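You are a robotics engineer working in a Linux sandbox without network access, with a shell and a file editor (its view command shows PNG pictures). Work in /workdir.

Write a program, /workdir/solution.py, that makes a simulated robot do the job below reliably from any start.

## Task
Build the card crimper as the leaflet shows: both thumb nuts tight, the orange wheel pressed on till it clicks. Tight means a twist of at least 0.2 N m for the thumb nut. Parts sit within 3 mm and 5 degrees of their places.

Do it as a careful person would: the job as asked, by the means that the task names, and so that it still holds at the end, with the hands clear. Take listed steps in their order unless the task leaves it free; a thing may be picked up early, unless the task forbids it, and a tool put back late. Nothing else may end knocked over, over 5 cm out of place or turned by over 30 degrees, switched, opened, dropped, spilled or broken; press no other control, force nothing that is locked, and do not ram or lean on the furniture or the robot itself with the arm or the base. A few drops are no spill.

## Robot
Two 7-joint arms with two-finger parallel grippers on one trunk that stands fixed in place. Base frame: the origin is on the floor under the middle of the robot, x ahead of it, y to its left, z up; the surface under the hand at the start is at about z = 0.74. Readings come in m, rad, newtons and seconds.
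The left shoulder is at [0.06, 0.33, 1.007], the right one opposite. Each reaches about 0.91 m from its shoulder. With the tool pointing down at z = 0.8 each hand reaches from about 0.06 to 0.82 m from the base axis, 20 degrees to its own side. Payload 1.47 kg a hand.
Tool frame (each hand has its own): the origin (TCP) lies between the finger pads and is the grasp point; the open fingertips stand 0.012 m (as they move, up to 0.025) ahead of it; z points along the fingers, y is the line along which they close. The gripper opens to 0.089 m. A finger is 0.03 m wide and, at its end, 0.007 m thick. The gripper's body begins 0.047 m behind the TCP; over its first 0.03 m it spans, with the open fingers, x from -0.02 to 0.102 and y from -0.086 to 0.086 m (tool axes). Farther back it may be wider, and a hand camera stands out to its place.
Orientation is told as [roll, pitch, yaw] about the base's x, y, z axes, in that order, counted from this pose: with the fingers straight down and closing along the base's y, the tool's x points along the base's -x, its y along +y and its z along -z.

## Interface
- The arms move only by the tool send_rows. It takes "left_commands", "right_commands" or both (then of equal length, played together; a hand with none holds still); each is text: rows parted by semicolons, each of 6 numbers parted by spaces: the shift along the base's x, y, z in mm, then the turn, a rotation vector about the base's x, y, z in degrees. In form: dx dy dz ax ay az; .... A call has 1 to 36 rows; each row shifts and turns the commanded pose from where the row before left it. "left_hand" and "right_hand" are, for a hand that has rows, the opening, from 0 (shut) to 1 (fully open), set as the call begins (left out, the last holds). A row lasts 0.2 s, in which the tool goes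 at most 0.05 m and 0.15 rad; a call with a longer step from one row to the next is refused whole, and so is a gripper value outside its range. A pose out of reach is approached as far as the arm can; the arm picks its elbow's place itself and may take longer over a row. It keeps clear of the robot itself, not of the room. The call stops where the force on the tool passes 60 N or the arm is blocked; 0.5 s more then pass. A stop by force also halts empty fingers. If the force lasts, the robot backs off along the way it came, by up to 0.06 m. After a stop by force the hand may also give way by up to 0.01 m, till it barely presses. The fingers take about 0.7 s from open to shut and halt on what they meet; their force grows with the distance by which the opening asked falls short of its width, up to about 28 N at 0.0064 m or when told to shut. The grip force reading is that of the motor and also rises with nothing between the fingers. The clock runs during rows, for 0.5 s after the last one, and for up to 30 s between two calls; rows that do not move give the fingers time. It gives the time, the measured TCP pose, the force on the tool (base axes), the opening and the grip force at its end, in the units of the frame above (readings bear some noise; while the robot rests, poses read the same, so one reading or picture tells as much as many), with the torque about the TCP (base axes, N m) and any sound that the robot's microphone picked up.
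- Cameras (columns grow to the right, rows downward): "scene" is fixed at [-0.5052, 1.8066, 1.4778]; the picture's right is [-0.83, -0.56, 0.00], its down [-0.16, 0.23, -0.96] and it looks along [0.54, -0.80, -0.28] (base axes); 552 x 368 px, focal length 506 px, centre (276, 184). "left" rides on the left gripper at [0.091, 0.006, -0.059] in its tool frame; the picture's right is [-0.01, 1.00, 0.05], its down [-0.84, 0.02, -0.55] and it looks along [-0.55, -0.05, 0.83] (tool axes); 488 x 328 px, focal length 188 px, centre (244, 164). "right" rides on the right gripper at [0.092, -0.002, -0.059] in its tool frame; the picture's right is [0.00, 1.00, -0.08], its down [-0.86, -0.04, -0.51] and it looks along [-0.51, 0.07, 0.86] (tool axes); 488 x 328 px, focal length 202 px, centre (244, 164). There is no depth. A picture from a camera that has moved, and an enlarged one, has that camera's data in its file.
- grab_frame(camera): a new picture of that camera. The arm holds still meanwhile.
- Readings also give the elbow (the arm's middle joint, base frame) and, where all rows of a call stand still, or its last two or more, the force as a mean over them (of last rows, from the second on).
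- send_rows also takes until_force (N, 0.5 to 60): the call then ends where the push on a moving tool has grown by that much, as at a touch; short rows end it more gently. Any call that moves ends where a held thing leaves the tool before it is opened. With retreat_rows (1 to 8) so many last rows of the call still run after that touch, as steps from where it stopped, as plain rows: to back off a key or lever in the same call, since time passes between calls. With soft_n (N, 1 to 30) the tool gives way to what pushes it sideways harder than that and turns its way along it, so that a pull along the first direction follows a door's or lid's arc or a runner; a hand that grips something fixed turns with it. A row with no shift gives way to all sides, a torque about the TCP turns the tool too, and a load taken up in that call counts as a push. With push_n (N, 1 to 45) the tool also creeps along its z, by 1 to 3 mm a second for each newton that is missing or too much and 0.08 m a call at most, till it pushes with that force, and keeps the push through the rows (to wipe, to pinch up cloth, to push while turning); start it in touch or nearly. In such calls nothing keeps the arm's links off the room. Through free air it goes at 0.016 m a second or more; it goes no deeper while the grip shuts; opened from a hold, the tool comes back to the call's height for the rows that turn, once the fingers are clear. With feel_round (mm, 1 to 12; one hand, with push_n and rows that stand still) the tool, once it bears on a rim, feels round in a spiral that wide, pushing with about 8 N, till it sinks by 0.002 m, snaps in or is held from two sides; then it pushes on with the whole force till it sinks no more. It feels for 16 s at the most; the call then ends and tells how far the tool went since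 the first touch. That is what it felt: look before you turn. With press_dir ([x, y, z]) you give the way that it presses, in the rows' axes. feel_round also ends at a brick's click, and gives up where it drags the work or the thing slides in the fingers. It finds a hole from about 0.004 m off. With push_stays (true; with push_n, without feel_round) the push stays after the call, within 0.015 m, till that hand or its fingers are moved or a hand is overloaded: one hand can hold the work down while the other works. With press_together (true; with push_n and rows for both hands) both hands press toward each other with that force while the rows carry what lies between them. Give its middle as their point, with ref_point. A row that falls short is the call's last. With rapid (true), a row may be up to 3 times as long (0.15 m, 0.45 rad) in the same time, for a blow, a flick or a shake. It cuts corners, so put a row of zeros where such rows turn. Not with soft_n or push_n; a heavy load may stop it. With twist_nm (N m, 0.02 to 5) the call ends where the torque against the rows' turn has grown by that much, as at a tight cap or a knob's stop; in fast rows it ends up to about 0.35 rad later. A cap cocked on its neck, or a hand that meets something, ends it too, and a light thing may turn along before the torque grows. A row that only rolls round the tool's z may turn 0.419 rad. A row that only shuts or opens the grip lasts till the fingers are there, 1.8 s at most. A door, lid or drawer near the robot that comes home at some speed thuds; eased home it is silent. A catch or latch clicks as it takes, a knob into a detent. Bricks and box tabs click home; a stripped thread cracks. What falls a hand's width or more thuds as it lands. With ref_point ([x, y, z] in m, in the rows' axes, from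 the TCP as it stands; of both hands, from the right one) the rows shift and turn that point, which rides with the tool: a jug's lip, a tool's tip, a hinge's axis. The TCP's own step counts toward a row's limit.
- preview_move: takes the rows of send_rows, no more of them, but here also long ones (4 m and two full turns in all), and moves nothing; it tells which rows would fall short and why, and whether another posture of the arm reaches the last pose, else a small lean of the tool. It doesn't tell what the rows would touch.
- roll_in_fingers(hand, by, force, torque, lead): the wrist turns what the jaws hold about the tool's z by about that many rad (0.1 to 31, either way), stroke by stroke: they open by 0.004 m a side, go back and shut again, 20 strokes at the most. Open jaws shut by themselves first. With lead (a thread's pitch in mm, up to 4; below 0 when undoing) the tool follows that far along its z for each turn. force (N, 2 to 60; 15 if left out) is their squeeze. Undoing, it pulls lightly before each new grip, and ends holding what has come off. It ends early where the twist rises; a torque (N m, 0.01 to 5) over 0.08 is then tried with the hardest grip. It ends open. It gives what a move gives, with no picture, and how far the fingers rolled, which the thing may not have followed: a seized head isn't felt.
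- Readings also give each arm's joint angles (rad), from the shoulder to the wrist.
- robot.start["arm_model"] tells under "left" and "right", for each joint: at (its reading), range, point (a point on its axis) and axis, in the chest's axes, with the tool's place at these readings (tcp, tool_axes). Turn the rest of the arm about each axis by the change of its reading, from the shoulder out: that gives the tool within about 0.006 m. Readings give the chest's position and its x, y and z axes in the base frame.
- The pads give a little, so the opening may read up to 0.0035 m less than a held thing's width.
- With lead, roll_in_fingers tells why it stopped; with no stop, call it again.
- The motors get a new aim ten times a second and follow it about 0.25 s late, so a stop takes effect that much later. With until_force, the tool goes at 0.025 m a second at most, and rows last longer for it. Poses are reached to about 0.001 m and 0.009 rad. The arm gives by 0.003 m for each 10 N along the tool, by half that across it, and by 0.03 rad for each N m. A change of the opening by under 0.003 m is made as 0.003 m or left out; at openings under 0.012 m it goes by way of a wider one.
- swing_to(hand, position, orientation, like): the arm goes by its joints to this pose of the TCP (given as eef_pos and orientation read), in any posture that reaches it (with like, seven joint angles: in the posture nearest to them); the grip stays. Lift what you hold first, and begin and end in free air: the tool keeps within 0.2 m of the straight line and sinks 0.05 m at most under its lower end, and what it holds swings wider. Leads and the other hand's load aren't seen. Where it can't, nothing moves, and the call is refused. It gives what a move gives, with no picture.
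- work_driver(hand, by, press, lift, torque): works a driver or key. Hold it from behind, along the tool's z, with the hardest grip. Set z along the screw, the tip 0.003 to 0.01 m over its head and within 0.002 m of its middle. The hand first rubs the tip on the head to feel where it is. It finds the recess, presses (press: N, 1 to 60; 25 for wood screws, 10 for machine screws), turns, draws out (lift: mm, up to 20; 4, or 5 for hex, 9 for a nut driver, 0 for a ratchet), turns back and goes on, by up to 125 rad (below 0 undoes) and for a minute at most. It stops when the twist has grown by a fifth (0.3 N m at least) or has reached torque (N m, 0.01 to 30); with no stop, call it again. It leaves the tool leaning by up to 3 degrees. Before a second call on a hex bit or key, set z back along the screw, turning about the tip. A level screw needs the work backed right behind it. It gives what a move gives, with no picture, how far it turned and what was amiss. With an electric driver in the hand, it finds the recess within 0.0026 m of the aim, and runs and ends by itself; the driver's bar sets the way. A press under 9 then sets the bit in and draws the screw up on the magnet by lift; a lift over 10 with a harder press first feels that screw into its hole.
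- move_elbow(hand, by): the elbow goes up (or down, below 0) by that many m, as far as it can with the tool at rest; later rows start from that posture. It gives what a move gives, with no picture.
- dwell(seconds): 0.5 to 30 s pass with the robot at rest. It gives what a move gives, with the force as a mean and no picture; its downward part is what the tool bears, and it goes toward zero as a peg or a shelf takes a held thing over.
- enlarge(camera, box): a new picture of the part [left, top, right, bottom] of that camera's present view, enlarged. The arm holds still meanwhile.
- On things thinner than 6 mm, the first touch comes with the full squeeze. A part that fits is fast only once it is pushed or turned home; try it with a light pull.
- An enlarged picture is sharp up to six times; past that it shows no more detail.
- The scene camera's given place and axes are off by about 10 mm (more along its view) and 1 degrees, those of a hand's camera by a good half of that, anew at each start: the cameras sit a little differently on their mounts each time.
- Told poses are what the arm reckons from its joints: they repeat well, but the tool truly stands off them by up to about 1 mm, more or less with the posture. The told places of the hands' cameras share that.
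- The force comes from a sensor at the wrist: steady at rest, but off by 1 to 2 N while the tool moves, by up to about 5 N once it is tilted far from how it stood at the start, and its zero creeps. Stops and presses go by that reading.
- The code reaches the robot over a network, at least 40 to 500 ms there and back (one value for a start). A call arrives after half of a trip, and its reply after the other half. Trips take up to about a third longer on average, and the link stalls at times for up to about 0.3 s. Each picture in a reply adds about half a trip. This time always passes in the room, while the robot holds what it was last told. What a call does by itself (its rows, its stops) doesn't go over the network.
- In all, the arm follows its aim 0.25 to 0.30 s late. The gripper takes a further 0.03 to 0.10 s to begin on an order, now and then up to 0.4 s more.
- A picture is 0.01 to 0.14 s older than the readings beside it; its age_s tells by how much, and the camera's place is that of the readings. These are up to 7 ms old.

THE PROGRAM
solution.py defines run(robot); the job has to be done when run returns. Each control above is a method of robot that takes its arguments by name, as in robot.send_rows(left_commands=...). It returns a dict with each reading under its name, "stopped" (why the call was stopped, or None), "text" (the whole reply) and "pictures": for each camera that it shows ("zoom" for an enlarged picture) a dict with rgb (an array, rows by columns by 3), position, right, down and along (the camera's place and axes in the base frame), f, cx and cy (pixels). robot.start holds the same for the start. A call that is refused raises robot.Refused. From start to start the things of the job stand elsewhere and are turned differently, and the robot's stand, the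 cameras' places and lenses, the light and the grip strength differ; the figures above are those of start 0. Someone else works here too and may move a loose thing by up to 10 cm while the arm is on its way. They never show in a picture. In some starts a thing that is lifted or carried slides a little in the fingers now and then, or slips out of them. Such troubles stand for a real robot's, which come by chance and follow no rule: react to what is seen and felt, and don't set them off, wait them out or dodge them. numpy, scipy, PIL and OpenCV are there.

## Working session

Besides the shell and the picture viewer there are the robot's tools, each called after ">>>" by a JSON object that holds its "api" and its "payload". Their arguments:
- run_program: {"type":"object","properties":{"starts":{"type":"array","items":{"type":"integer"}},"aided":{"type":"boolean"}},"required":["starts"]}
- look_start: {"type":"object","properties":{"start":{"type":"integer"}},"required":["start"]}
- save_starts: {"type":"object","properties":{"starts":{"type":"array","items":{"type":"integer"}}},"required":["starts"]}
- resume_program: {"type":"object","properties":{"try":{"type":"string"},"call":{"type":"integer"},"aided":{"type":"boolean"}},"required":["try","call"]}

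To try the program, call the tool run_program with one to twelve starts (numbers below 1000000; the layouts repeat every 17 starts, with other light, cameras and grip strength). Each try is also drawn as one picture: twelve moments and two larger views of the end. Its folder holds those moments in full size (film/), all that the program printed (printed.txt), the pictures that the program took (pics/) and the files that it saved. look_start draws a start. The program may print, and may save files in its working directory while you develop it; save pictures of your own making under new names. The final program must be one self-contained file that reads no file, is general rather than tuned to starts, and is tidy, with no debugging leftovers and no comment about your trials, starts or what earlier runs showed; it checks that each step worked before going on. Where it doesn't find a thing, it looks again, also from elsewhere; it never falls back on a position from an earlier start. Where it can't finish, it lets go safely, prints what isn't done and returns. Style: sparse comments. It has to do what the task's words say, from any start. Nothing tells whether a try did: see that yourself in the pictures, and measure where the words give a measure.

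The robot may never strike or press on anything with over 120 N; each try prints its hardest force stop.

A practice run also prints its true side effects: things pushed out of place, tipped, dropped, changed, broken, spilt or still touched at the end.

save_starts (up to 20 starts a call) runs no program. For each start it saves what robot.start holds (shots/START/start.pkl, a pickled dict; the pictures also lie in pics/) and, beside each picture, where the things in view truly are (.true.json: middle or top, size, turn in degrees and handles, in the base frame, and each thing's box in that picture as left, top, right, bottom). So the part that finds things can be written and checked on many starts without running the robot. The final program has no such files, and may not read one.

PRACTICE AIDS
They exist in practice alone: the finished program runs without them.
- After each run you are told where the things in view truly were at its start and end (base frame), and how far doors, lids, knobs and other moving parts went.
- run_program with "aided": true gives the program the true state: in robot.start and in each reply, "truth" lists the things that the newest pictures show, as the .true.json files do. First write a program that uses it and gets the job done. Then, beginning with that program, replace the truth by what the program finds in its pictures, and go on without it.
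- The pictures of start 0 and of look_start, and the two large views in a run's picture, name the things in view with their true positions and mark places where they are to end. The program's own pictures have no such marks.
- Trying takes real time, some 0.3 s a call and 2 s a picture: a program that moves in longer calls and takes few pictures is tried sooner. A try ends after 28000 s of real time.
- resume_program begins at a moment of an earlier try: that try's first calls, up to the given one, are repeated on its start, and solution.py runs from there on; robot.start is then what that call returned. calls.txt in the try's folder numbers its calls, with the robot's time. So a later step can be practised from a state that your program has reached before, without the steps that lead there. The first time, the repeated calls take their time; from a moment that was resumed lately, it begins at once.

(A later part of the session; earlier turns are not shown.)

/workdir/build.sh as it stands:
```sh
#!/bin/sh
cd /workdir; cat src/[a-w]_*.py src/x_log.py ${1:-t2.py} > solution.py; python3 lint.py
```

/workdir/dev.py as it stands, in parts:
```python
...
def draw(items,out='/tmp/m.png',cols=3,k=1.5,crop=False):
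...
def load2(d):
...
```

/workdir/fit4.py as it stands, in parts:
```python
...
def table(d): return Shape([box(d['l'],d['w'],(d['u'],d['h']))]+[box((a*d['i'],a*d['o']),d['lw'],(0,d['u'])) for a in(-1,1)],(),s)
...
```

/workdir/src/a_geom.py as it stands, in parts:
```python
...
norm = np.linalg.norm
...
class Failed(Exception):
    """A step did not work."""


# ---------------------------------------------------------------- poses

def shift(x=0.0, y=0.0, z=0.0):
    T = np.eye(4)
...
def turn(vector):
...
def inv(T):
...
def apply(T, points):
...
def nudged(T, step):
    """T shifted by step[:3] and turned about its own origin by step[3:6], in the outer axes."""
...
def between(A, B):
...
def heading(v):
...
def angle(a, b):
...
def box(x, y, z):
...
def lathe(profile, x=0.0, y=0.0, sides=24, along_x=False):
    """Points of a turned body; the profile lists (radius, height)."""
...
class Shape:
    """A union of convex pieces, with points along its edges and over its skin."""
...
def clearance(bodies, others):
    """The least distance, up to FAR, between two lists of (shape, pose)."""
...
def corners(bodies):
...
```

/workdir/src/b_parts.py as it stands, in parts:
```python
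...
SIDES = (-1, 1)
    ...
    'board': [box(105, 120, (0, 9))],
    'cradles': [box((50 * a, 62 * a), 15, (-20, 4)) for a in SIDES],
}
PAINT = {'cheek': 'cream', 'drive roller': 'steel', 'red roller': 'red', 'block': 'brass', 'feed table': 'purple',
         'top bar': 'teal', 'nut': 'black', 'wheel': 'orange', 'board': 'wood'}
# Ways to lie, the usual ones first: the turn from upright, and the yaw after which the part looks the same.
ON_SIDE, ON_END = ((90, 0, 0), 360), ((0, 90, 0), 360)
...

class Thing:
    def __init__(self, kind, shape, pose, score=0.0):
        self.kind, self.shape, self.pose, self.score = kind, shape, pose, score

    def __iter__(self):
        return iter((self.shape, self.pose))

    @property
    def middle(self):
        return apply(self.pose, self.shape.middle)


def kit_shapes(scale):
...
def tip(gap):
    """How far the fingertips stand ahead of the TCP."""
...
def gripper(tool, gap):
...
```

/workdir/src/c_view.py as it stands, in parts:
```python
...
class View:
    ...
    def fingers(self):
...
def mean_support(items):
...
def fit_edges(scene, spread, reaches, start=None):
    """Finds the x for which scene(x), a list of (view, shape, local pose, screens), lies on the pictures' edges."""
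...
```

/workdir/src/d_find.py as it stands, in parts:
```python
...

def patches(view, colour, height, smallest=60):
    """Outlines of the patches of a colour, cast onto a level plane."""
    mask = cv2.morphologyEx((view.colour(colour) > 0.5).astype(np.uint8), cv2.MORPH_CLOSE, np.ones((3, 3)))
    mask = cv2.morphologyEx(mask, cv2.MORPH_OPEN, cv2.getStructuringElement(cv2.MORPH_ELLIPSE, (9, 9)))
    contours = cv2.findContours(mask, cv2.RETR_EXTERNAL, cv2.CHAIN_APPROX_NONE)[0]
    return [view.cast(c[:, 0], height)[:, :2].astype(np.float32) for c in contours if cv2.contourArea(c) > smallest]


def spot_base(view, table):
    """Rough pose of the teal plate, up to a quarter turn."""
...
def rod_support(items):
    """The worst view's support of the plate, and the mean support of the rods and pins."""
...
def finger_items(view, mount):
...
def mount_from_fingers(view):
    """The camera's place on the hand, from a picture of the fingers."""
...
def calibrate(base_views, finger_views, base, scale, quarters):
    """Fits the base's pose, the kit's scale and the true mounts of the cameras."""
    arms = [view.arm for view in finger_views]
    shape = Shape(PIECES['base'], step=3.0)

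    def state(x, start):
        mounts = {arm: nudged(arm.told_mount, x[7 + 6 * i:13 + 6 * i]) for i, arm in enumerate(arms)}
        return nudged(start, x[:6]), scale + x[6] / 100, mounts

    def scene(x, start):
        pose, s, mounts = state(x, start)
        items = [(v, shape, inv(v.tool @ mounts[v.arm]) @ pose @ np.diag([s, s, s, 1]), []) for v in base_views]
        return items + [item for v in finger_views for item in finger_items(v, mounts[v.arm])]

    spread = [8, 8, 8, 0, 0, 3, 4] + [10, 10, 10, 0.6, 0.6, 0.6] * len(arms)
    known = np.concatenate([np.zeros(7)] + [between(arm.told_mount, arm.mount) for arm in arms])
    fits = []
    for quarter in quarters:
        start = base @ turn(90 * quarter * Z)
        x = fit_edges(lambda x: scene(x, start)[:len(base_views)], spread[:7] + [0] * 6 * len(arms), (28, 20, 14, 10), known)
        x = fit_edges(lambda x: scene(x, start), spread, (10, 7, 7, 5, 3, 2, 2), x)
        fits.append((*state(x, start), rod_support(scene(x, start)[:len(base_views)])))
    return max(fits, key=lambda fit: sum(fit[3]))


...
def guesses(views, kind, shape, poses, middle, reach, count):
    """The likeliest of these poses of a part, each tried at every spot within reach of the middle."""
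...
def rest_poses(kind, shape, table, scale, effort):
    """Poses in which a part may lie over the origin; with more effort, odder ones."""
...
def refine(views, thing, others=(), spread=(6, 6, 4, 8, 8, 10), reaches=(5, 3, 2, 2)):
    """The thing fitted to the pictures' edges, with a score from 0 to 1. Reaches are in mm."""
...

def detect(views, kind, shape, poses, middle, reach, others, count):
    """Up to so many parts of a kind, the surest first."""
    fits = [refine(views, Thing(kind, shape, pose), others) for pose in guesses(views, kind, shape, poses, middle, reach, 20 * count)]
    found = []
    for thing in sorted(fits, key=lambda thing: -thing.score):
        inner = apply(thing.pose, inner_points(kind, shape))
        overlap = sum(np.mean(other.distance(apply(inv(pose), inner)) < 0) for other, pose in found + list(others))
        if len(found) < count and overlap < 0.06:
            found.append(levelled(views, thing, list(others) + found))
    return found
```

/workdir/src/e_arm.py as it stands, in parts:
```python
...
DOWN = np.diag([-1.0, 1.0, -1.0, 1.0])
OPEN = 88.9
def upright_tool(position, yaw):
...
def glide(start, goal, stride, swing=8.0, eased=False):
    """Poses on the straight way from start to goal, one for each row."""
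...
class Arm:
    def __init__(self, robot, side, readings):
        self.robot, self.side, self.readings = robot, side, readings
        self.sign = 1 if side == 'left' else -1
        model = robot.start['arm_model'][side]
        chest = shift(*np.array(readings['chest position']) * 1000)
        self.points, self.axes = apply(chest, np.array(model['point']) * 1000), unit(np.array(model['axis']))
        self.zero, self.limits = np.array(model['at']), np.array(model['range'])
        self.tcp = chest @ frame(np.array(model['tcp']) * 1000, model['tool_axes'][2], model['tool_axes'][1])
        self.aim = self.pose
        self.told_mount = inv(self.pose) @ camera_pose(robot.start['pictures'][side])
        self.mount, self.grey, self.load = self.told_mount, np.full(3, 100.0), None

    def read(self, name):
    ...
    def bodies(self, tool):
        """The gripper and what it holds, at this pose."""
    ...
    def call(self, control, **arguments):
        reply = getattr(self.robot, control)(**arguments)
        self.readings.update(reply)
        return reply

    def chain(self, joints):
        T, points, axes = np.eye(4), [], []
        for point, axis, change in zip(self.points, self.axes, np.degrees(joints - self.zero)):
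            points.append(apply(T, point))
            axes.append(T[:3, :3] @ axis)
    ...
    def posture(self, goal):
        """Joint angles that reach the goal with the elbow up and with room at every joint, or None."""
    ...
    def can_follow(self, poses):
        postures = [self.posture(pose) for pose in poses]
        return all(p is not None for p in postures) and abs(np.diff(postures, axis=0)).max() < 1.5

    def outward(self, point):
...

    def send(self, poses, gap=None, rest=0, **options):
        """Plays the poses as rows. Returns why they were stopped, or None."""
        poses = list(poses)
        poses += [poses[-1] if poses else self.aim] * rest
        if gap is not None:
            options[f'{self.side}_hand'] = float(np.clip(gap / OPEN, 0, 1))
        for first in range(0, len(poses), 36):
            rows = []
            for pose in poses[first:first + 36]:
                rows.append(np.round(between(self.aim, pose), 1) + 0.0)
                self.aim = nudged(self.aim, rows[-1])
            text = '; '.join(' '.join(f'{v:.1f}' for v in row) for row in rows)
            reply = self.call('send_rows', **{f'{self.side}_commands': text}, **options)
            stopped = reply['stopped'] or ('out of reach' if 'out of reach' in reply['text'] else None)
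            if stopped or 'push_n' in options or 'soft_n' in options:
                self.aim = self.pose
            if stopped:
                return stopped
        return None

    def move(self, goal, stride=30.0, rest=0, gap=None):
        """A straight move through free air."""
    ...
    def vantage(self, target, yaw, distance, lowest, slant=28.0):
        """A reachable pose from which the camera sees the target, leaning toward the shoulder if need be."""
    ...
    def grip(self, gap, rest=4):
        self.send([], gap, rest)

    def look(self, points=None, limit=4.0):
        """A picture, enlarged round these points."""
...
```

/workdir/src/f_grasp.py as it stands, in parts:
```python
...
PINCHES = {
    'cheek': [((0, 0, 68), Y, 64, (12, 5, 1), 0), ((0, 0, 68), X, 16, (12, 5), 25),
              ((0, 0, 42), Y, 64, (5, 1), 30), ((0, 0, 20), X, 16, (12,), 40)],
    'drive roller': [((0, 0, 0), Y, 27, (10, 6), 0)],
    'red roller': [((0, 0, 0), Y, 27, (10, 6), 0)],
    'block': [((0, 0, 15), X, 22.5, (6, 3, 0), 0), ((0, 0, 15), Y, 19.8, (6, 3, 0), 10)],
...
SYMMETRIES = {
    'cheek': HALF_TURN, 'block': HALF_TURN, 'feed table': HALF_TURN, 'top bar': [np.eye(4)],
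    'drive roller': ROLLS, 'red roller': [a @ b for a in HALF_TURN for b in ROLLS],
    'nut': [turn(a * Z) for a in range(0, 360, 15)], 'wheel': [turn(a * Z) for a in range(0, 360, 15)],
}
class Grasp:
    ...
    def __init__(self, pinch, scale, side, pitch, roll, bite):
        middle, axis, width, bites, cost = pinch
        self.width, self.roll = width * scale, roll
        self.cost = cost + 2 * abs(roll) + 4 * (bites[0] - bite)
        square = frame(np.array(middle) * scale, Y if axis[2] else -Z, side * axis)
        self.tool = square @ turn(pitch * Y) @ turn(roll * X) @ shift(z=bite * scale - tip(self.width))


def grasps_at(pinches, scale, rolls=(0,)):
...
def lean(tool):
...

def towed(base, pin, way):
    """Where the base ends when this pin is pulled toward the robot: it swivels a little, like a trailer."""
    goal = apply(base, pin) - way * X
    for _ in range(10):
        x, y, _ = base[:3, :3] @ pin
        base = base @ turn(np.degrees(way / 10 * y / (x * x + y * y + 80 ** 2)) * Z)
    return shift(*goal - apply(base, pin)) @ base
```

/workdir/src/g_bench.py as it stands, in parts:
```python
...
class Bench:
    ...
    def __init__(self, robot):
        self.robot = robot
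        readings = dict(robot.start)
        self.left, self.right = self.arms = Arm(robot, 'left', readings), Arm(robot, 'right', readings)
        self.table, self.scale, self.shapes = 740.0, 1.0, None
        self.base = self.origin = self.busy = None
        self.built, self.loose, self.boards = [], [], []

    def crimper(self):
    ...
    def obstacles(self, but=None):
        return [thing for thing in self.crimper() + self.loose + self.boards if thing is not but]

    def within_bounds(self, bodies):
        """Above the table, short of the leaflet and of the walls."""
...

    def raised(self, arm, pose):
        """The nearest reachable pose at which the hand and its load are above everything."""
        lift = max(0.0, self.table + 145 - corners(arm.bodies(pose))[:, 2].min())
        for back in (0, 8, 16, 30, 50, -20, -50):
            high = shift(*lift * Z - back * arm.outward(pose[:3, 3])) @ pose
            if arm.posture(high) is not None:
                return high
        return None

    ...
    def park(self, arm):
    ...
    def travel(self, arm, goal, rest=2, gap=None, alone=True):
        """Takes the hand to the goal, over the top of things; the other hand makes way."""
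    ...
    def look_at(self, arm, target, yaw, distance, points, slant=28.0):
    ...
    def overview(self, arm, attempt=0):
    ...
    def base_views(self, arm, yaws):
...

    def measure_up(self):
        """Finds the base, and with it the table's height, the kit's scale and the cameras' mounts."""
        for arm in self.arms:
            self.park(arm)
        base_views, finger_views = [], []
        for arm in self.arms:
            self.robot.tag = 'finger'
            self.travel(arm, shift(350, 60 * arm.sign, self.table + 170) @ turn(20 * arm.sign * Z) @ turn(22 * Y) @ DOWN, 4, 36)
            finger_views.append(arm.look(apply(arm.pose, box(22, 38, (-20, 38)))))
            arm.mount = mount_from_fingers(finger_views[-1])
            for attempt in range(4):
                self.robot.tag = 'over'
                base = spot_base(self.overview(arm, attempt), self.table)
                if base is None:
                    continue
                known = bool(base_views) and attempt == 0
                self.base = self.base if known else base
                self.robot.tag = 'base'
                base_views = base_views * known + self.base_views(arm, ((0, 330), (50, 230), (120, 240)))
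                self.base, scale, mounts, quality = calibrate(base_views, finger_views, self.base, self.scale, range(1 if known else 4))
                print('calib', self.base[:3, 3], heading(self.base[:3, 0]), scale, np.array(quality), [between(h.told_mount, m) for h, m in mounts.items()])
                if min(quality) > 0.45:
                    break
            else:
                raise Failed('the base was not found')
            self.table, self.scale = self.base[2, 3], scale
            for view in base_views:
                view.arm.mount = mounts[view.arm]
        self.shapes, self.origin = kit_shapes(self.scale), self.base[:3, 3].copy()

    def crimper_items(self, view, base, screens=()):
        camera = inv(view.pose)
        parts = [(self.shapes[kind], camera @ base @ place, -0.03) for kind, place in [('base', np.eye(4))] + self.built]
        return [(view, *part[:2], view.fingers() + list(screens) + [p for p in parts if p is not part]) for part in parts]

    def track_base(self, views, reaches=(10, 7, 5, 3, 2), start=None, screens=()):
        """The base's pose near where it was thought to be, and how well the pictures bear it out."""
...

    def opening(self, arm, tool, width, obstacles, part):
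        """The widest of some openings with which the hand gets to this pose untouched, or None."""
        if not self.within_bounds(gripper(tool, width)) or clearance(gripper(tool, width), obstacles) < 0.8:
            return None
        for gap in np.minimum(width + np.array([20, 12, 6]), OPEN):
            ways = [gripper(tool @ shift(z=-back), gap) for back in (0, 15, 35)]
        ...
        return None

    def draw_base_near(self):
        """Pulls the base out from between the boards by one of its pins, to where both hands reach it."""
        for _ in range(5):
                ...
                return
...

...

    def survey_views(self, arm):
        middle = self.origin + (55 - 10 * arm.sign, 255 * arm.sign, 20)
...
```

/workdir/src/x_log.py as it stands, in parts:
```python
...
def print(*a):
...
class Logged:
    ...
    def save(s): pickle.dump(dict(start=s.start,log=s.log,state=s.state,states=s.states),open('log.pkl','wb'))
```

```bash
cd /workdir && python3 - <<'E'
s=open('src/d_find.py').read()
s=s.replace("spread = [8, 8, 8, 0, 0, 3, 4] +","spread = [8, 8, 8, 0.05, 0.05, 3, 4] +")
s=s.replace("""        fits.append((*state(x, start), rod_support(scene(x, start)[:len(base_views)])))
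""","""        quality = rod_support(scene(x, start)[:len(base_views)])
        x[3:5] = 0
        fits.append((*state(x, start), quality))
""")
s=s.replace('''def detect(views, kind, shape, poses, middle, reach, others, count):
    """Up to so many parts of a kind, the surest first."""
    fits = [refine(views, Thing(kind, shape, pose), others) for pose in guesses(views, kind, shape, poses, middle, reach, 20 * count)]
    found = []
''','''def detect(views, kind, shape, poses, others, count):
    """Up to so many parts of a kind that lie near some of these poses, the surest first."""
    fits = [refine(views, Thing(kind, shape, pose), others) for pose in poses]
    found = []
''')
open('src/d_find.py','w').write(s)

s=open('src/b_parts.py').read()
s=s.replace("""    'cradles': [box((50 * a, 62 * a), 15, (-20, 4)) for a in SIDES],
""","")
s=s.replace('''

class Thing:''','''# The leaflet's order: each part, its place, and how deep it goes from where it first engages.
STEPS = ([('cheek', shift(55 * a, 0, 10), 108) for a in SIDES]
         + [('drive roller', shift(z=40), 60), ('red roller', shift(z=65.5), 35)]
         + [('block', shift(55 * a, 0, 71), 23) for a in SIDES]
         + [('feed table', shift(0, 53.3 * a, 10), 11.5) for a in SIDES]
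         + [('top bar', shift(0, 11, 94.5), 23.5)]
         + [('nut', shift(55 * a, 22, 102.5), 15.5) for a in SIDES]
         + [('wheel', shift(67, 0, 40) @ turn(90 * Y), 15)])


class Thing:''')
open('src/b_parts.py','w').write(s)

s=open('src/a_geom.py').read()
s=s.replace('''    """A step did not work."""
''','''    """A step did not work."""


class Lost(Failed):
    """A part is not where it was thought to be."""
''')
open('src/a_geom.py','w').write(s)

s=open('src/e_arm.py').read()
s=s.replace('''        self.mount, self.grey, self.load = self.told_mount, np.full(3, 100.0), None
''','''        self.mount, self.grey = self.told_mount, np.full(3, 100.0)
        self.load, self.width = None, 0.0
''')
s=s.replace('''        self.readings.update(reply)
        return reply
''','''        self.readings.update(reply)
        if self.load and (self.gap < self.width - 6 or 'slipped' in (reply['stopped'] or '')):
            self.aim = self.pose
            self.load.pose, kind, self.load = self.pose @ self.load.pose, self.load.kind, None
            raise Lost(f'the {kind} slipped out of the fingers')
        return reply
''')
open('src/e_arm.py','w').write(s)

s=open('src/g_bench.py').read()
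s=s.replace('''        self.built, self.loose, self.boards = [], [], []
''','''        self.built, self.loose, self.finger_views = [], [], []
''')
s=s.replace("self.crimper() + self.loose + self.boards","self.crimper() + self.loose")
a=s.index("    def measure_up"); b=s.index("    def crimper_items")
s=s[:a]+'''    def calibrate(self, views, quarters):
        base, scale, mounts, quality = calibrate(views, self.finger_views, self.base, self.scale, quarters)
        print('calib', base[:3, 3], heading(base[:3, 0]), scale, np.array(quality), [between(h.told_mount, m) for h, m in mounts.items()])
        if min(quality) < 0.45:
            return False
        self.base, self.table, self.scale, self.shapes = base, base[2, 3], scale, kit_shapes(scale)
        for arm, mount in mounts.items():
            arm.mount = mount
        return True

    def measure_up(self):
        """Finds the base, and with it the table's height, the kit's scale and the cameras' mounts."""
        for arm in self.arms:
            self.park(arm)
        views = []
        for arm in self.arms:
            self.robot.tag = 'finger'
            self.travel(arm, shift(350, 60 * arm.sign, self.table + 170) @ turn(20 * arm.sign * Z) @ turn(22 * Y) @ DOWN, 4, 36)
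            self.finger_views.append(arm.look(apply(arm.pose, box(22, 38, (-20, 38)))))
            arm.mount = mount_from_fingers(self.finger_views[-1])
            for attempt in range(4):
                self.robot.tag = 'over'
                if attempt or not views:
                    self.base, views = spot_base(self.overview(arm, attempt), self.table), []
                if self.base is not None:
                    self.robot.tag = 'base'
                    quarters = range(1 if views else 4)
                    views += self.base_views(arm, ((0, 400), (50, 230), (120, 240)))
                    if self.calibrate(views, quarters):
                        break
            else:
                raise Failed('the base was not found')
        self.origin = self.base[:3, 3].copy()

    def measure_finely(self):
        self.robot.tag = 'rich'
        views = []
        for arm in sorted(self.arms, key=lambda arm: arm is not self.busy):
            views += self.base_views(arm, ((-50, 240), (-10, 460), (50, 230), (110, 460), (130, 240)))
        self.calibrate(views, [0])

'''+s[b:]
a=s.index("    def opening"); b=s.index("    def draw_base_near")
s=s[:a]+'''    def opening(self, arm, tool, width, obstacles, part, margin=0.8):
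        """The widest of some openings with which the hand gets to this pose untouched, or None."""
        shut = gripper(tool, width)
        if not self.within_bounds(shut) or arm.posture(tool) is None or clearance(shut, obstacles) < margin:
            return None
        for gap in np.minimum(width + np.array([20, 12, 6]), OPEN):
            ways = [gripper(tool @ shift(z=-back), gap) for back in (0, 15, 35)]
            if all(clearance(way[:1], obstacles + [part]) > 3 + margin and clearance(way[1:], obstacles) > margin
                   and clearance(way[1:], [part]) > 0.8 for way in ways):
                ends = [self.raised(arm, tool @ shift(z=-45)), self.raised(arm, tool, [part])]
                return gap if arm.can_follow([ends[0], tool @ shift(z=-45), tool, shift(z=25) @ tool, ends[1]]) else None
        return None

'''+s[b:]
s=s.replace('''    def raised(self, arm, pose):''','''    def raised(self, arm, pose, load=()):''').replace("corners(arm.bodies(pose))","corners(arm.bodies(pose) + list(load))")
a=s.index("    def survey_views")
s=s[:a]+'''    def nearer_arm(self, point):
        return min(self.arms, key=lambda arm: norm(point - arm.points[0]) - 40 * (arm is self.busy))

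    def needed(self, kind):
        return 2 if kind == 'board' else sum(step[0] == kind for step in STEPS[len(self.built):])

    def spot(self, views, kind, middle, reach, effort, others, count, known=()):
        """Parts of a kind that the pictures show lying within reach of the middle."""
        shape = self.shapes[kind]
        poses = guesses(views, kind, shape, rest_poses(kind, shape, self.table, self.scale, effort), middle, reach, 20 * count + 10)
        found = detect(views, kind, shape, list(known) + poses, others, count + 1)
        print('   spot', kind, effort, [(round(t.score, 2), t.middle.round(), round(angle(t.pose[:3, 2], Z)), round(corners([t])[:, 2].min() - self.table, 1)) for t in found if t.score > 0.3])
        return [thing for thing in found if thing.score > SURE and corners([thing])[:, 2].min() > self.table - 8][:count]

    def survey(self, middle, wanted=None):
        """Takes stock of what lies round a point, with more effort for a wanted kind."""
        arm, views = self.nearer_arm(middle), []
        middle = np.r_[middle[:2], self.table + 20]
        self.robot.tag = 'survey'
        for yaw in (100, 25, -55):
            self.travel(arm, arm.vantage(middle, yaw * arm.sign, 490, self.table + 200, 24), gap=OPEN)
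            level = shift(*middle) @ turn(heading(arm.aim[:3, 0]) * Z)
            views += [arm.look(apply(level, box((-70 * a, 220 * a), 200, 0))) for a in SIDES]
        near = [thing for thing in self.loose if norm(thing.middle[:2] - middle[:2]) < 200]
        again = [refine(views, thing, self.obstacles(thing)) for thing in near if thing.kind != wanted]
        self.loose = [thing for thing in self.loose if thing not in near] + [thing for thing in again if thing.score > SURE]
        for kind in PAINT:
            for effort in range(3 if kind == wanted else 1):
                missing = self.needed(kind) - sum(thing.kind == kind and thing.score > 0.6 for thing in self.loose)
                if missing > 0:
                    self.loose += self.spot(views, kind, middle, 100 if kind == 'board' else 240, effort, self.obstacles(),
                                            1 if kind == 'board' else missing)
            for thing in sorted((t for t in self.loose if t.kind == kind), key=lambda t: -t.score)[self.needed(kind):]:
                self.loose.remove(thing)

    def stock_places(self):
        return [self.origin + (55 - 10 * arm.sign, 255 * arm.sign, 0)
                for arm in sorted(self.arms, key=lambda arm: arm is not self.busy)]

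    def search(self, kind, last=None):
        """Looks for a part where it was last, then all over the table."""
        places = self.stock_places() + [self.base[:3, 3], self.origin] + [self.base[:3, 3] + 280 * a * Y for a in SIDES]
        for place in ([] if last is None else [last]) + places:
            self.survey(place, kind)
            if sum(thing.kind == kind for thing in self.loose) == self.needed(kind):
                return

    def inspect(self, thing):
        """Corrects a part's pose from two close pictures."""
        arm = self.nearer_arm(thing.middle)
        self.robot.tag = 'inspect'
        bounds = thing.middle + box(*[thing.shape.radius * 0.7 + 8] * 3)
        views = [self.look_at(arm, thing.middle, yaw, 220, bounds) for yaw in (0, 100)]
        for effort in range(3):
            found = self.spot(views, thing.kind, thing.middle, 18, effort, self.obstacles(thing), 1, [thing.pose])
            if found and (found[0].score > 0.6 or effort == 2):
                thing.pose, thing.score = found[0].pose, found[0].score
                return
        raise Lost(f'the {thing.kind} is not where it was')


'''
open('src/g_bench.py','w').write(s)

s=open('src/e_arm.py').read()
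s=s.replace("postures = [self.posture(pose) for pose in poses]","postures = [None if pose is None else self.posture(pose) for pose in poses]")
open('src/e_arm.py','w').write(s)
s=open('src/d_find.py').read()
s=s.replace('''def patches(''','''SURE = 0.45


def patches(''',1)
open('src/d_find.py','w').write(s)
s=open('src/b_parts.py').read()
a=s.index("PAINT = {"); b=s.index("# Ways to lie")
s=s[:a]+"""PAINT = {'top bar': 'teal', 'feed table': 'purple', 'cheek': 'cream', 'red roller': 'red', 'wheel': 'orange',
         'drive roller': 'steel', 'block': 'brass', 'nut': 'black', 'board': 'wood'}
"""+s[b:]
open('src/b_parts.py','w').write(s)
E
cat > src/h_build.py <<'E'
# ---------------------------------------------------------------- fetching and fitting

class Plan:
    """Where a hand takes a part and where it lets go of it."""

    def __init__(self, arm, thing, grasp, pick, put):
        self.arm, self.thing, self.grasp = arm, thing, grasp
        (self.start, self.gap), (self.end, self.release) = pick, put


class Builder(Bench):
    def first_free(self, arm, thing, grasp, poses, margin):
        """The first of a part's poses at which the hand has room for this grasp, and the opening there."""
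        obstacles = self.obstacles(thing)
        for pose in sorted(poses, key=lambda pose: arm.strain(pose @ grasp.tool)):
            gap = self.opening(arm, pose @ grasp.tool, grasp.width, obstacles, (thing.shape, pose), margin)
            if gap:
                return pose, gap
        return None

    def plan(self, thing, goals, steepest, rolls=(0,)):
        """The best way to take a part to one of these poses in one grasp, or None."""
        starts = [thing.pose @ twin for twin in SYMMETRIES[thing.kind]]
        choices = []
        for grasp in grasps_at(PINCHES[thing.kind], self.scale, rolls):
            picks, puts = (leans(poses, grasp.tool) for poses in (starts, goals))
            if picks.min() < 46 and puts.min() < steepest:
                cost = grasp.cost + picks.min() + puts.min() + 15 * thing.tried.count(grasp.name)
                ends = [[pose for pose, lean in zip(*pair) if lean < min(pair[1]) + 33] for pair in ((starts, picks), (goals, puts))]
                choices += [(cost + 30 * (margin < 1) + 20 * (arm is not self.nearer_arm(thing.middle)), arm, grasp, margin, ends)
                            for arm in self.arms for margin in (2.5, 0.8)]
        for cost, arm, grasp, margin, (picks, puts) in sorted(choices, key=lambda choice: choice[0]):
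            pick = self.first_free(arm, thing, grasp, picks, margin)
            put = pick and self.first_free(arm, thing, grasp, puts, 0.8)
            if put:
                print('  plan', thing.kind, arm.side, grasp.name, 'cost', cost, 'lean', lean(pick[0] @ grasp.tool), lean(put[0] @ grasp.tool), 'gaps', pick[1] - grasp.width, put[1] - grasp.width)
                return Plan(arm, thing, grasp, pick, put)
        return None

    def free_spots(self, thing):
        room = Shape([lathe([(thing.shape.radius + 10, z) for z in (1, 8, 30)])], step=5.0)
        spots = [shift(x, self.origin[1] + y, self.table) for x in (400, 460, 600) for y in (0, -220, 220, -310, 310)]
        return [spot for spot in spots if clearance([(room, spot)], self.obstacles(thing)) > 5]

    def lying(self, thing, rests):
        """Poses of a part on free spots of the table."""
        rests = [rest @ shift(*-thing.shape.middle) for rest in rests]
        rests = [shift(z=-apply(rest, thing.shape.corners)[:, 2].min()) @ rest for rest in rests]
        return [spot @ turn(yaw * Z) @ rest for spot in self.free_spots(thing) for yaw in range(0, 360, 30) for rest in rests]

    def plan_detour(self, thing):
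        """A way to set a part down so that it is easier to take: nearer, and more upright."""
        tips = (X, -X, Y, -Y)
        for rests in ([np.eye(4)], [turn(10 * axis) for axis in tips], [turn(90 * axis) for axis in tips]):
            plan = self.plan(thing, self.lying(thing, rests), 66, (0, -12, 12, -24, 24))
            if plan:
                return plan
        raise Failed(f'no way to take hold of the {thing.kind}')

    def pick(self, plan):
        arm, thing, grasp = plan.arm, plan.thing, plan.grasp
        self.robot.tag = 'pick'
        self.travel(arm, plan.start @ grasp.tool @ shift(z=-45), gap=OPEN if False else plan.gap)
        seen = refine([arm.look(corners([thing]), 3)], thing, self.obstacles(thing), (4, 4, 0, 0, 0, 5), (3, 2, 1))
        print('  pick', seen.score, between(thing.pose, seen.pose))
        if seen.score < 0.4:
            raise Lost(f'the {thing.kind} is not where it was')
        tool = seen.pose @ inv(thing.pose) @ plan.start @ grasp.tool
        thing.pose = seen.pose
        thing.tried.append(grasp.name)
        arm.move(tool @ shift(z=-30))
        if not arm.send(glide(arm.aim, tool, 4), rest=1, until_force=8):
            if not arm.grip(grasp.width - 12) and -4.5 < arm.gap - grasp.width < 1.5:
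                self.loose.remove(thing)
                arm.load, arm.width, thing.pose = thing, grasp.width, inv(grasp.tool)
                arm.send(glide(arm.aim, shift(z=25) @ arm.aim, 8))
                return
        arm.grip(plan.gap)
        arm.move(arm.aim @ shift(z=-35))
        raise Failed(f'the {thing.kind} was not gripped')

    def let_go(self, arm, gap):
        thing, arm.load = arm.load, None
        thing.pose = arm.pose @ thing.pose
        self.loose.append(thing)
        arm.grip(gap)
        arm.move(arm.aim @ shift(z=-40), 12, rest=2)

    def lower(self, arm, goal, slow=()):
        """Lowers the hand till it meets something, slowly near the given heights over the goal. Tells what was left."""
        heights = [arm.aim[2, 3] - goal[2, 3]]
        while heights[-1] > -3.5:
            heights.append(heights[-1] - (1.2 if any(-4 < heights[-1] - h < 6 for h in (0, *slow)) else 4.5))
        stopped = arm.send([shift(z=h) @ goal for h in heights[1:]], rest=1, until_force=6)
        print('  lowered', arm.pose[2, 3] - goal[2, 3], arm.read('contact_force'), bool(stopped))
        return arm.pose[2, 3] - goal[2, 3]

    def set_down(self, plan):
        arm = plan.arm
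        goal = plan.end @ plan.grasp.tool
        self.travel(arm, shift(z=12) @ goal)
        self.lower(arm, goal)
        self.ease(arm)
        self.let_go(arm, plan.release)

    def ease(self, arm):
        """Takes the load off a hand that presses on something."""
        force = arm.read('contact_force')
        if norm(force) > 4:
            arm.send([shift(*force * (0.12, 0.12, 0.25)) @ arm.aim])

    def sight_load(self, arm):
        """Measures how the part sits in the fingers."""
        self.robot.tag = 'held'
        load = arm.load
        view = arm.look(corners([(load.shape, arm.pose @ load.pose)]), 3)
        pad = shift(z=tip(arm.width) - 8)

        def scene(x):
            return [(view, load.shape, inv(arm.mount) @ nudged(pad, x) @ inv(pad) @ load.pose, view.fingers())]

        fits = [fit_edges(scene, (4, 0.7, 4, 1.5, 8, 1.5), (14, 10, 7, 5, 3, 2, 2), (0, 0, z, 0, pitch, 0))
                for z, pitch in ((0, 0), (4, 0), (-4, 0), (0, 8), (0, -8))]
        x = max(fits, key=lambda x: mean_support(scene(x)) - 0.004 * norm(x))
        print('  held', mean_support(scene(x)), x)
        load.pose = nudged(pad, x) @ inv(pad) @ load.pose

    def line_up(self, arm, place, offset):
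        """Holds the part off its place by the offset, as seen in the pictures. Tells the tool's pose for the place."""
        self.travel(arm, shift(*offset) @ self.base @ place @ inv(arm.load.pose), rest=3)
        for _ in range(3):
            self.sight_load(arm)
            self.robot.tag = 'hover'
            view = arm.look(corners(self.crimper()))
            base, quality = self.track_base([view], screens=[(arm.load.shape, inv(arm.mount) @ arm.load.pose, 1.0)])
            print('  base', quality, between(self.base, base))
            if quality < 0.35:
                raise Failed('the base is not where it was')
            self.base = base
            goal = base @ place @ inv(arm.load.pose)
            if norm(between(arm.aim, shift(*offset) @ goal)) < 4:
                break
            arm.move(shift(*offset) @ goal, 10, rest=3)
        return goal

    def insert(self, plan, depth):
        arm, place = plan.arm, inv(self.base) @ plan.end
        for attempt in range(4):
            goal = self.line_up(arm, place, (depth + 10) * Z)
            arm.move(shift(z=depth + 4) @ goal, 5, rest=1)
            left = self.lower(arm, goal, (depth, min(depth, 15.5 * self.scale)))
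            if left < 2.5:
                self.ease(arm)
                break
            arm.move(shift(z=depth + 10 - left) @ arm.aim, 10)
        else:
            raise Failed(f'the {plan.thing.kind} does not go in')
        self.let_go(arm, plan.release)

    def seated(self, arm, thing, place):
        """Whether a picture shows the part at its place."""
        self.robot.tag = 'check'
        view = arm.look(corners(self.crimper()))
        base, quality = self.track_base([view], screens=[(thing.shape, inv(view.pose) @ thing.pose, 1.0)])
        if quality > 0.35:
            self.base = base
        twin = min((self.base @ place @ twin for twin in SYMMETRIES[thing.kind]), key=lambda pose: norm(between(pose, thing.pose)))
        seen = refine([arm.look(corners([thing]), 3)], Thing(thing.kind, thing.shape, twin), self.crimper(), (2, 2, 4, 3, 3, 3), (3, 2, 1))
        miss = between(twin, seen.pose)
        print('  seated', quality, seen.score, miss[:3] @ self.base[:3, :3], miss[3:] @ self.base[:3, :3], 'by hand', between(twin, thing.pose)[:3] @ self.base[:3, :3])
        return True

    def fit_part(self, kind, place, depth):
        for attempt in range(12):
            if not any(thing.kind == kind for thing in self.loose):
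                self.search(kind)
            things = [thing for thing in self.loose if thing.kind == kind]
            if not things:
                raise Failed(f'the {kind} was not found')
            thing = min(things, key=lambda t: 50 * len(t.tried) + angle(t.pose[:3, 2], Z) + t.middle[0] / 10)
            print('STEP', kind, attempt, 'call', self.robot.n)
            try:
                self.inspect(thing)
                plan = self.plan(thing, [self.base @ place @ twin for twin in SYMMETRIES[kind]], 30)
                if plan is None:
                    plan = self.plan_detour(thing)
                    self.pick(plan)
                    self.set_down(plan)
                    continue
                self.pick(plan)
                self.insert(plan, depth)
                if self.seated(plan.arm, thing, place):
                    self.loose.remove(thing)
                    self.built.append((kind, place))
                    return
            except Lost as trouble:
                print('LOST', trouble)
                self.loose = [other for other in self.loose if other is not thing]
                self.search(kind, thing.middle)
        raise Failed(f'the {kind} could not be fitted')

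    def prepare(self):
        self.measure_up()
        self.draw_base_near()
        self.measure_finely()
        for place in self.stock_places():
            self.survey(place)

    def next_step(self):
        kind, place, depth = STEPS[len(self.built)]
        self.fit_part(kind, shift(*place[:3, 3] * (self.scale - 1)) @ place, depth * self.scale)


E
python3 - <<'E'
s=open('/workdir/src/f_grasp.py').read()
s=s.replace("self.width, self.roll = width * scale, roll","self.width, self.name = width * scale, (middle, width, pitch, roll, bite)")
s=s.replace('''def towed(''','''def leans(poses, tool):
    return np.degrees(np.arccos(np.clip(-np.array(poses)[:, 2, :3] @ tool[:3, 2], -1, 1)))


def towed(''')
open('/workdir/src/f_grasp.py','w').write(s)
s=open('/workdir/src/b_parts.py').read()
s=s.replace("self.kind, self.shape, self.pose, self.score = kind, shape, pose, score","self.kind, self.shape, self.pose, self.score = kind, shape, pose, score\n        self.tried = []")
open('/workdir/src/b_parts.py','w').write(s)
s=open('/workdir/src/e_arm.py').read()
s=s.replace('''    def send(self''','''    def strain(self, tool):
        """How awkward a pose is: leaning, or with the camera turned toward the shoulder."""
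        return lean(tool) + angle(tool[:3, 0], self.outward(tool[:3, 3])) / 30

    def send(self''')
s=s.replace("        self.send([], gap, rest)","        return self.send([], gap, rest)")
open('/workdir/src/e_arm.py','w').write(s)
E
cd /workdir; python3 - <<'E'
exec(open('/workdir/dev.py').read())
D,arms,V=load('018_start5')
class R: start=D['start']
for h in ('left','right'):
    a=Arm(R,h,dict(D['start']))
    print(h,[(y,None if (p:=a.posture(upright_tool((600,250*a.sign,800),y))) is None else round(p[6],1)) for y in range(-180,180,30)],a.limits[6])
E
```

```text
left [(-180, np.float64(0.1)), (-150, np.float64(0.7)), (-120, np.float64(1.2)), (-90, np.float64(1.7)), (-60, np.float64(2.2)), (-30, np.float64(2.8)), (0, None), (30, np.float64(-2.5)), (60, np.float64(-1.9)), (90, np.float64(-1.4)), (120, np.float64(-0.9)), (150, np.float64(-0.4))] [-3.05  3.05]
right [(-180, np.float64(0.1)), (-150, np.float64(-0.4)), (-120, np.float64(-0.9)), (-90, np.float64(-1.4)), (-60, np.float64(-1.9)), (-30, np.float64(-2.5)), (0, None), (30, np.float64(2.8)), (60, np.float64(2.2)), (90, np.float64(1.7)), (120, np.float64(1.2)), (150, np.float64(0.7))] [-3.05  3.05]
```

```bash
cd /workdir && sed -i 's/for yaw in (0, 100)\]/for yaw in (30, 125)]/' src/g_bench.py && sed -i 's/gap=OPEN if False else plan.gap/gap=plan.gap/' src/h_build.py && cat > t5.py <<'E'
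def snap(b):
    return dict(base=b.base.copy(),origin=b.origin,table=b.table,scale=b.scale,mounts={a.side:a.mount for a in b.arms},grey={a.side:a.grey for a in b.arms},
                built=list(b.built),loose=[(t.kind,t.pose.copy(),t.score) for t in b.loose],busy=b.busy and b.busy.side,aims={a.side:a.aim for a in b.arms})
def run(robot):
    robot=Logged(robot)
    try:
        b=Builder(robot); b.prepare()
        while len(b.built)<9:
            robot.state=robot.states[robot.n]=snap(b); t0=time.process_time()
            b.next_step(); print('  cpu',time.process_time()-t0)
        robot.states[robot.n]=snap(b)
    except Exception: print(traceback.format_exc()[-700:])
    finally: robot.save()
E
./build.sh t5.py
```

```text
(no output)
```

>>> {"api": "run_program", "payload": {"starts": [2,13]}}

```text
start 2: the program ran to its end; ended at 824 s after 364 calls; force stops 0; side effects: none; picture: runs/019_start2/film.png
truly, at the start (base frame, m): crimper base middle [0.563, -0.048, 0.805], turned -48.0 degrees; slotted cheek middle [0.694, 0.263, 0.796], turned 148.0 degrees; bearing block middle [0.518, -0.318, 0.764], turned 71.0 degrees; feed table middle [0.63, 0.135, 0.773], turned 137.0 degrees; slotted cheek middle [0.68, 0.177, 0.796], turned 77.0 degrees; bearing block middle [0.57, -0.22, 0.764], turned 114.0 degrees; feed table middle [0.578, 0.235, 0.773], turned 83.0 degrees; long drive roller middle [0.68, -0.306, 0.773], turned 14.0 degrees; red roller middle [0.61, -0.315, 0.773], turned -166.0 degrees; top bar middle [0.511, 0.225, 0.768], turned 80.0 degrees; thumb nut middle [0.656, -0.187, 0.76], turned -91.0 degrees; thumb nut middle [0.496, -0.269, 0.76], turned -57.0 degrees; hand wheel middle [0.558, -0.421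, 0.765], turned -71.0 degrees; peg board middle [0.609, 0.205, 0.753], turned -103.0 degrees; roller board middle [0.59, -0.32, 0.758], turned -76.0 degrees
truly, at the end (base frame, m): crimper base middle [0.384, -0.058, 0.805], turned -56.0 degrees; slotted cheek middle [0.694, 0.263, 0.796], turned 148.0 degrees; bearing block middle [0.518, -0.318, 0.764], turned 71.0 degrees; feed table middle [0.63, 0.135, 0.773], turned 137.0 degrees; slotted cheek middle [0.68, 0.177, 0.796], turned 77.0 degrees; bearing block middle [0.57, -0.22, 0.764], turned 114.0 degrees; feed table middle [0.578, 0.235, 0.773], turned 83.0 degrees; long drive roller middle [0.68, -0.306, 0.773], turned 14.0 degrees; red roller middle [0.61, -0.315, 0.773], turned -166.0 degrees; top bar middle [0.511, 0.225, 0.768], turned 80.0 degrees; thumb nut middle [0.656, -0.187, 0.76], turned -91.0 degrees; thumb nut middle [0.496, -0.269, 0.76], turned -57.0 degrees; hand wheel middle [0.558, -0.421, 0.765], turned -71.0 degrees; green tea towel middle [0.554, -0.567, 0.762], its own corners [[0.44, -0.607, 0.753], [0.518, -0.525, 0.742], [0.629, -0.545, 0.742], [0.608, -0.702, 0.743]], 31% lying open; roller board middle [0.59, -0.32, 0.758], turned -76.0 degrees; peg board middle [0.609, 0.205, 0.753], turned -103.0 degrees

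start 13: the program ran to its end; ended at 814 s after 364 calls; force stops 0; side effects: none; picture: runs/019_start13/film.png
truly, at the start (base frame, m): crimper base middle [0.603, -0.043, 0.808], turned -84.0 degrees; slotted cheek middle [0.734, 0.33, 0.8], turned -90.0 degrees; bearing block middle [0.758, -0.149, 0.768], turned 154.0 degrees; feed table middle [0.743, 0.17, 0.777], turned -147.0 degrees; slotted cheek middle [0.724, 0.234, 0.8], turned 172.0 degrees; bearing block middle [0.553, -0.368, 0.758], turned 29.0 degrees; feed table middle [0.643, 0.35, 0.777], turned 89.0 degrees; long drive roller middle [0.775, -0.255, 0.776], turned 11.0 degrees; red roller middle [0.705, -0.261, 0.776], turned -169.0 degrees; top bar middle [0.578, 0.264, 0.772], turned 95.0 degrees; thumb nut middle [0.564, -0.225, 0.764], turned 145.0 degrees; thumb nut middle [0.632, -0.249, 0.764], turned -133.0 degrees; hand wheel middle [0.699, -0.373, 0.768], turned 38.0 degrees; peg board middle [0.66, 0.265, 0.757], turned -89.0 degrees; roller board middle [0.685, -0.265, 0.762], turned -79.0 degrees
truly, at the end (base frame, m): crimper base middle [0.409, -0.032, 0.808], turned -72.0 degrees; slotted cheek middle [0.734, 0.33, 0.8], turned -90.0 degrees; bearing block middle [0.758, -0.149, 0.768], turned 154.0 degrees; feed table middle [0.743, 0.17, 0.777], turned -147.0 degrees; slotted cheek middle [0.724, 0.234, 0.8], turned 172.0 degrees; bearing block middle [0.553, -0.368, 0.758], turned 29.0 degrees; feed table middle [0.643, 0.35, 0.777], turned 89.0 degrees; long drive roller middle [0.775, -0.255, 0.776], turned 11.0 degrees; red roller middle [0.705, -0.261, 0.776], turned -169.0 degrees; top bar middle [0.578, 0.264, 0.772], turned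 95.0 degrees; thumb nut middle [0.564, -0.225, 0.764], turned 145.0 degrees; thumb nut middle [0.632, -0.249, 0.764], turned -133.0 degrees; hand wheel middle [0.699, -0.373, 0.768], turned 38.0 degrees; peg board middle [0.66, 0.265, 0.757], turned -89.0 degrees; green tea towel middle [0.651, -0.527, 0.766], its own corners [[0.54, -0.574, 0.757], [0.614, -0.487, 0.746], [0.725, -0.5, 0.746], [0.714, -0.658, 0.747]], 31% lying open
```

```bash
cd /workdir && cut -c1-230 runs/019_start2/log.txt | sed 's/np.float64//g; s/array//g' | head -45
```

```text
calib [563.48 -48.02 754.84] -47.69 1.06 [0.76 0.78] [([ 1.82, -6.82, -7.28, -0.06,  0.25, -0.04])]
calib [563.32 -47.64 745.09] -47.65 1.07 [0.63 0.75] [([ 1.36, -6.89, -0.66, -0.07,  0.54, -0.08]), ([-5.04,  3.67,  7.86,  0.66,  0.09, -0.02])]
tow right [-32.   -56.86  22.72] 0.0 26.08 183.32 [ 0.11  0.3   0.    0.    0.   -0.02] 0.84
  gap 6.4
  predicted [384.18 -57.38 745.09] -56.6
find_base [384.41 -57.01 745.09] -55.98 [0.76 0.26 0.59 0.21]
calib [384.58 -57.15 743.35] -56.06 1.07 [0.58 0.76] [([ 1.6 , -6.83,  2.94, -0.08,  0.35, -0.04]), ([-5.25,  3.73,  8.39,  0.61,  0.17,  0.04])]
   spot top bar 0 [((0.8), ([511., 226., 767.]), 0, (19.6)), ((0.46), ([513., 231., 756.]), 4, (6.0))]
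   spot feed table 0 [((0.69), ([577., 236., 772.]), 2, (6.7)), ((0.68), ([630., 134., 772.]), 3, (5.5))]
   spot cheek 0 [((0.77), ([694., 263., 796.]), 0, (7.4)), ((0.76), ([680., 178., 795.]), 0, (7.1))]
   spot red roller 0 []
   spot wheel 0 []
   spot drive roller 0 [((0.45), ([789., -21., 761.]), 0, (3.4)), ((0.38), ([775., 112., 768.]), 4, (8.1))]
   spot block 0 []
   spot nut 0 []
   spot board 0 [((0.83), ([610., 205., 746.]), 0, (-2.5))]
   spot red roller 0 [((0.81), ([ 611., -313.,  770.]), 0, (12.7))]
   spot wheel 0 [((0.76), ([ 559., -421.,  762.]), 0, (5.4))]
   spot drive roller 0 [((0.72), ([ 681., -305.,  771.]), 0, (13.0)), ((0.37), ([762., -97., 757.]), 0, (-1.2))]
   spot block 0 [((0.6), ([ 570., -218.,  762.]), 0, (5.6)), ((0.58), ([ 519., -317.,  762.]), 0, (5.8))]
   spot nut 0 [((0.83), ([ 656., -186.,  758.]), 0, (5.7)), ((0.78), ([ 496., -268.,  758.]), 0, (5.6))]
   spot board 0 [((0.79), ([ 591., -319.,  745.]), 0, (-3.5))]
STEP cheek 0 call 99
   spot cheek 0 [((0.78), ([680., 177., 796.]), 0, (8.3))]
  plan cheek left ((0, 0, 68), 64, 0, 0, 12) cost 0.0 lean 0.0 0.0 gaps 20.0 20.0
  pick 0.04 [ 0.36 -0.05  0.    0.    0.    0.44]
LOST the cheek is not where it was
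   spot cheek 0 [((0.79), ([694., 263., 796.]), 0, (7.6)), ((0.79), ([680., 178., 796.]), 0, (7.4))]
   spot block 0 []
STEP cheek 1 call 122
   spot cheek 0 [((0.78), ([680., 177., 796.]), 0, (8.0))]
  plan cheek left ((0, 0, 68), 64, 0, 0, 12) cost 0.0 lean 0.0 0.0 gaps 20.0 20.0
  pick 0.04 [ 0.1   0.15  0.    0.   -0.    0.26]
LOST the cheek is not where it was
   spot cheek 0 [((0.79), ([694., 263., 796.]), 0, (7.4)), ((0.76), ([680., 178., 795.]), 0, (7.3)), ((0.31), ([902.,   3., 797.]), 3, (6.8))]
   spot block 0 []
STEP cheek 2 call 144
   spot cheek 0 [((0.77), ([680., 177., 796.]), 0, (8.3))]
  plan cheek left ((0, 0, 68), 64, 0, 0, 12) cost 0.0 lean 0.0 0.0 gaps 20.0 20.0
  pick 0.03 [-0.11  0.11  0.    0.    0.    0.45]
LOST the cheek is not where it was
   spot cheek 0 [((0.8), ([694., 263., 795.]), 0, (7.2)), ((0.78), ([680., 178., 795.]), 0, (7.1)), ((0.31), ([908.,   3., 791.]), 2, (2.2))]
   spot block 0 []
STEP cheek 3 call 166
   spot cheek 0 [((0.78), ([680., 177., 797.]), 0, (8.4))]
```

```bash
cd /workdir && export OMP_NUM_THREADS=1 && head -9 runs/019_start13/log.txt | cut -c1-200; grep -m2 pick runs/019_start13/log.txt; python3 - <<'E'
exec(open('/workdir/dev.py').read())
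D,arms,V,S=load2('019_start2')
fv=[v for v in V if v.tag=='finger']; p=[v for v in V if v.tag=='pick'][0]; i=[v for v in V if v.tag=='inspect'][0]
print(p.grey,i.grey,[v.grey for v in V if v.tag=='survey'][:2])
m=mount_from_fingers(fv[0]); print(between(arms['left'].told_mount,m), mean_support(finger_items(fv[0],m)))
draw(finger_items(fv[0],m)+[(p,None,None,None),(i,None,None,None)],k=1.2)
E
```

```text
calib [603.04 -43.5  747.61] -83.91 1.07 [0.74 0.77] [array([-0.93, -2.03, -4.54,  0.02,  0.5 ,  0.05])]
calib [602.63 -43.28 747.17] -83.96 1.07 [0.79 0.76] [array([-1.12, -2.06, -4.63, -0.04,  0.59,  0.06]), array([-2.66,  5.81, -4.37,  0.16,  0.01, -0.34])]
tow right [-32.06 -56.95  22.76] 0.0 26.09 200.0 [0.42 0.28 0.   0.   0.   0.04] 0.85
  gap 6.5
  predicted [410.03 -24.55 747.17] -67.13
find_base [408.98 -31.68 747.17] -72.19 [0.82 0.25 0.57 0.26]
calib [408.68 -31.94 749.23] -71.92 1.06 [0.62 0.74] [array([-0.6 , -2.01, -4.23, -0.  ,  0.29,  0.08]), array([-2.43,  5.75, -3.99,  0.2 , -0.18, -0.4 ])]
   spot top bar 0 [(np.float64(0.6), array([578., 263., 773.]), 0, np.float64(19.9)), (np.float64(0.54), array([465.,  -6., 776.]), 0, np.float64(22.1))]
   spot feed table 0 [(np.float64(0.59), array([743., 170., 778.]), 3, np.float64(6.3)), (np.float64(0.56), array([642., 349., 780.]), 4, np.float64(6.5))]
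  pick 0.0 [-0.02  0.03  0.   -0.   -0.    0.12]
  pick 0.0 [-0.09  0.05  0.    0.    0.    0.03]
[108.05 102.12  88.03] [84.87 90.78 92.48] [array([100.83, 107.56, 110.62], dtype=float32), array([ 97.63, 104.54, 107.3 ], dtype=float32)]
[ 1.92 -6.72 -7.06 -0.    0.11 -0.02] 0.38534804006191775
```

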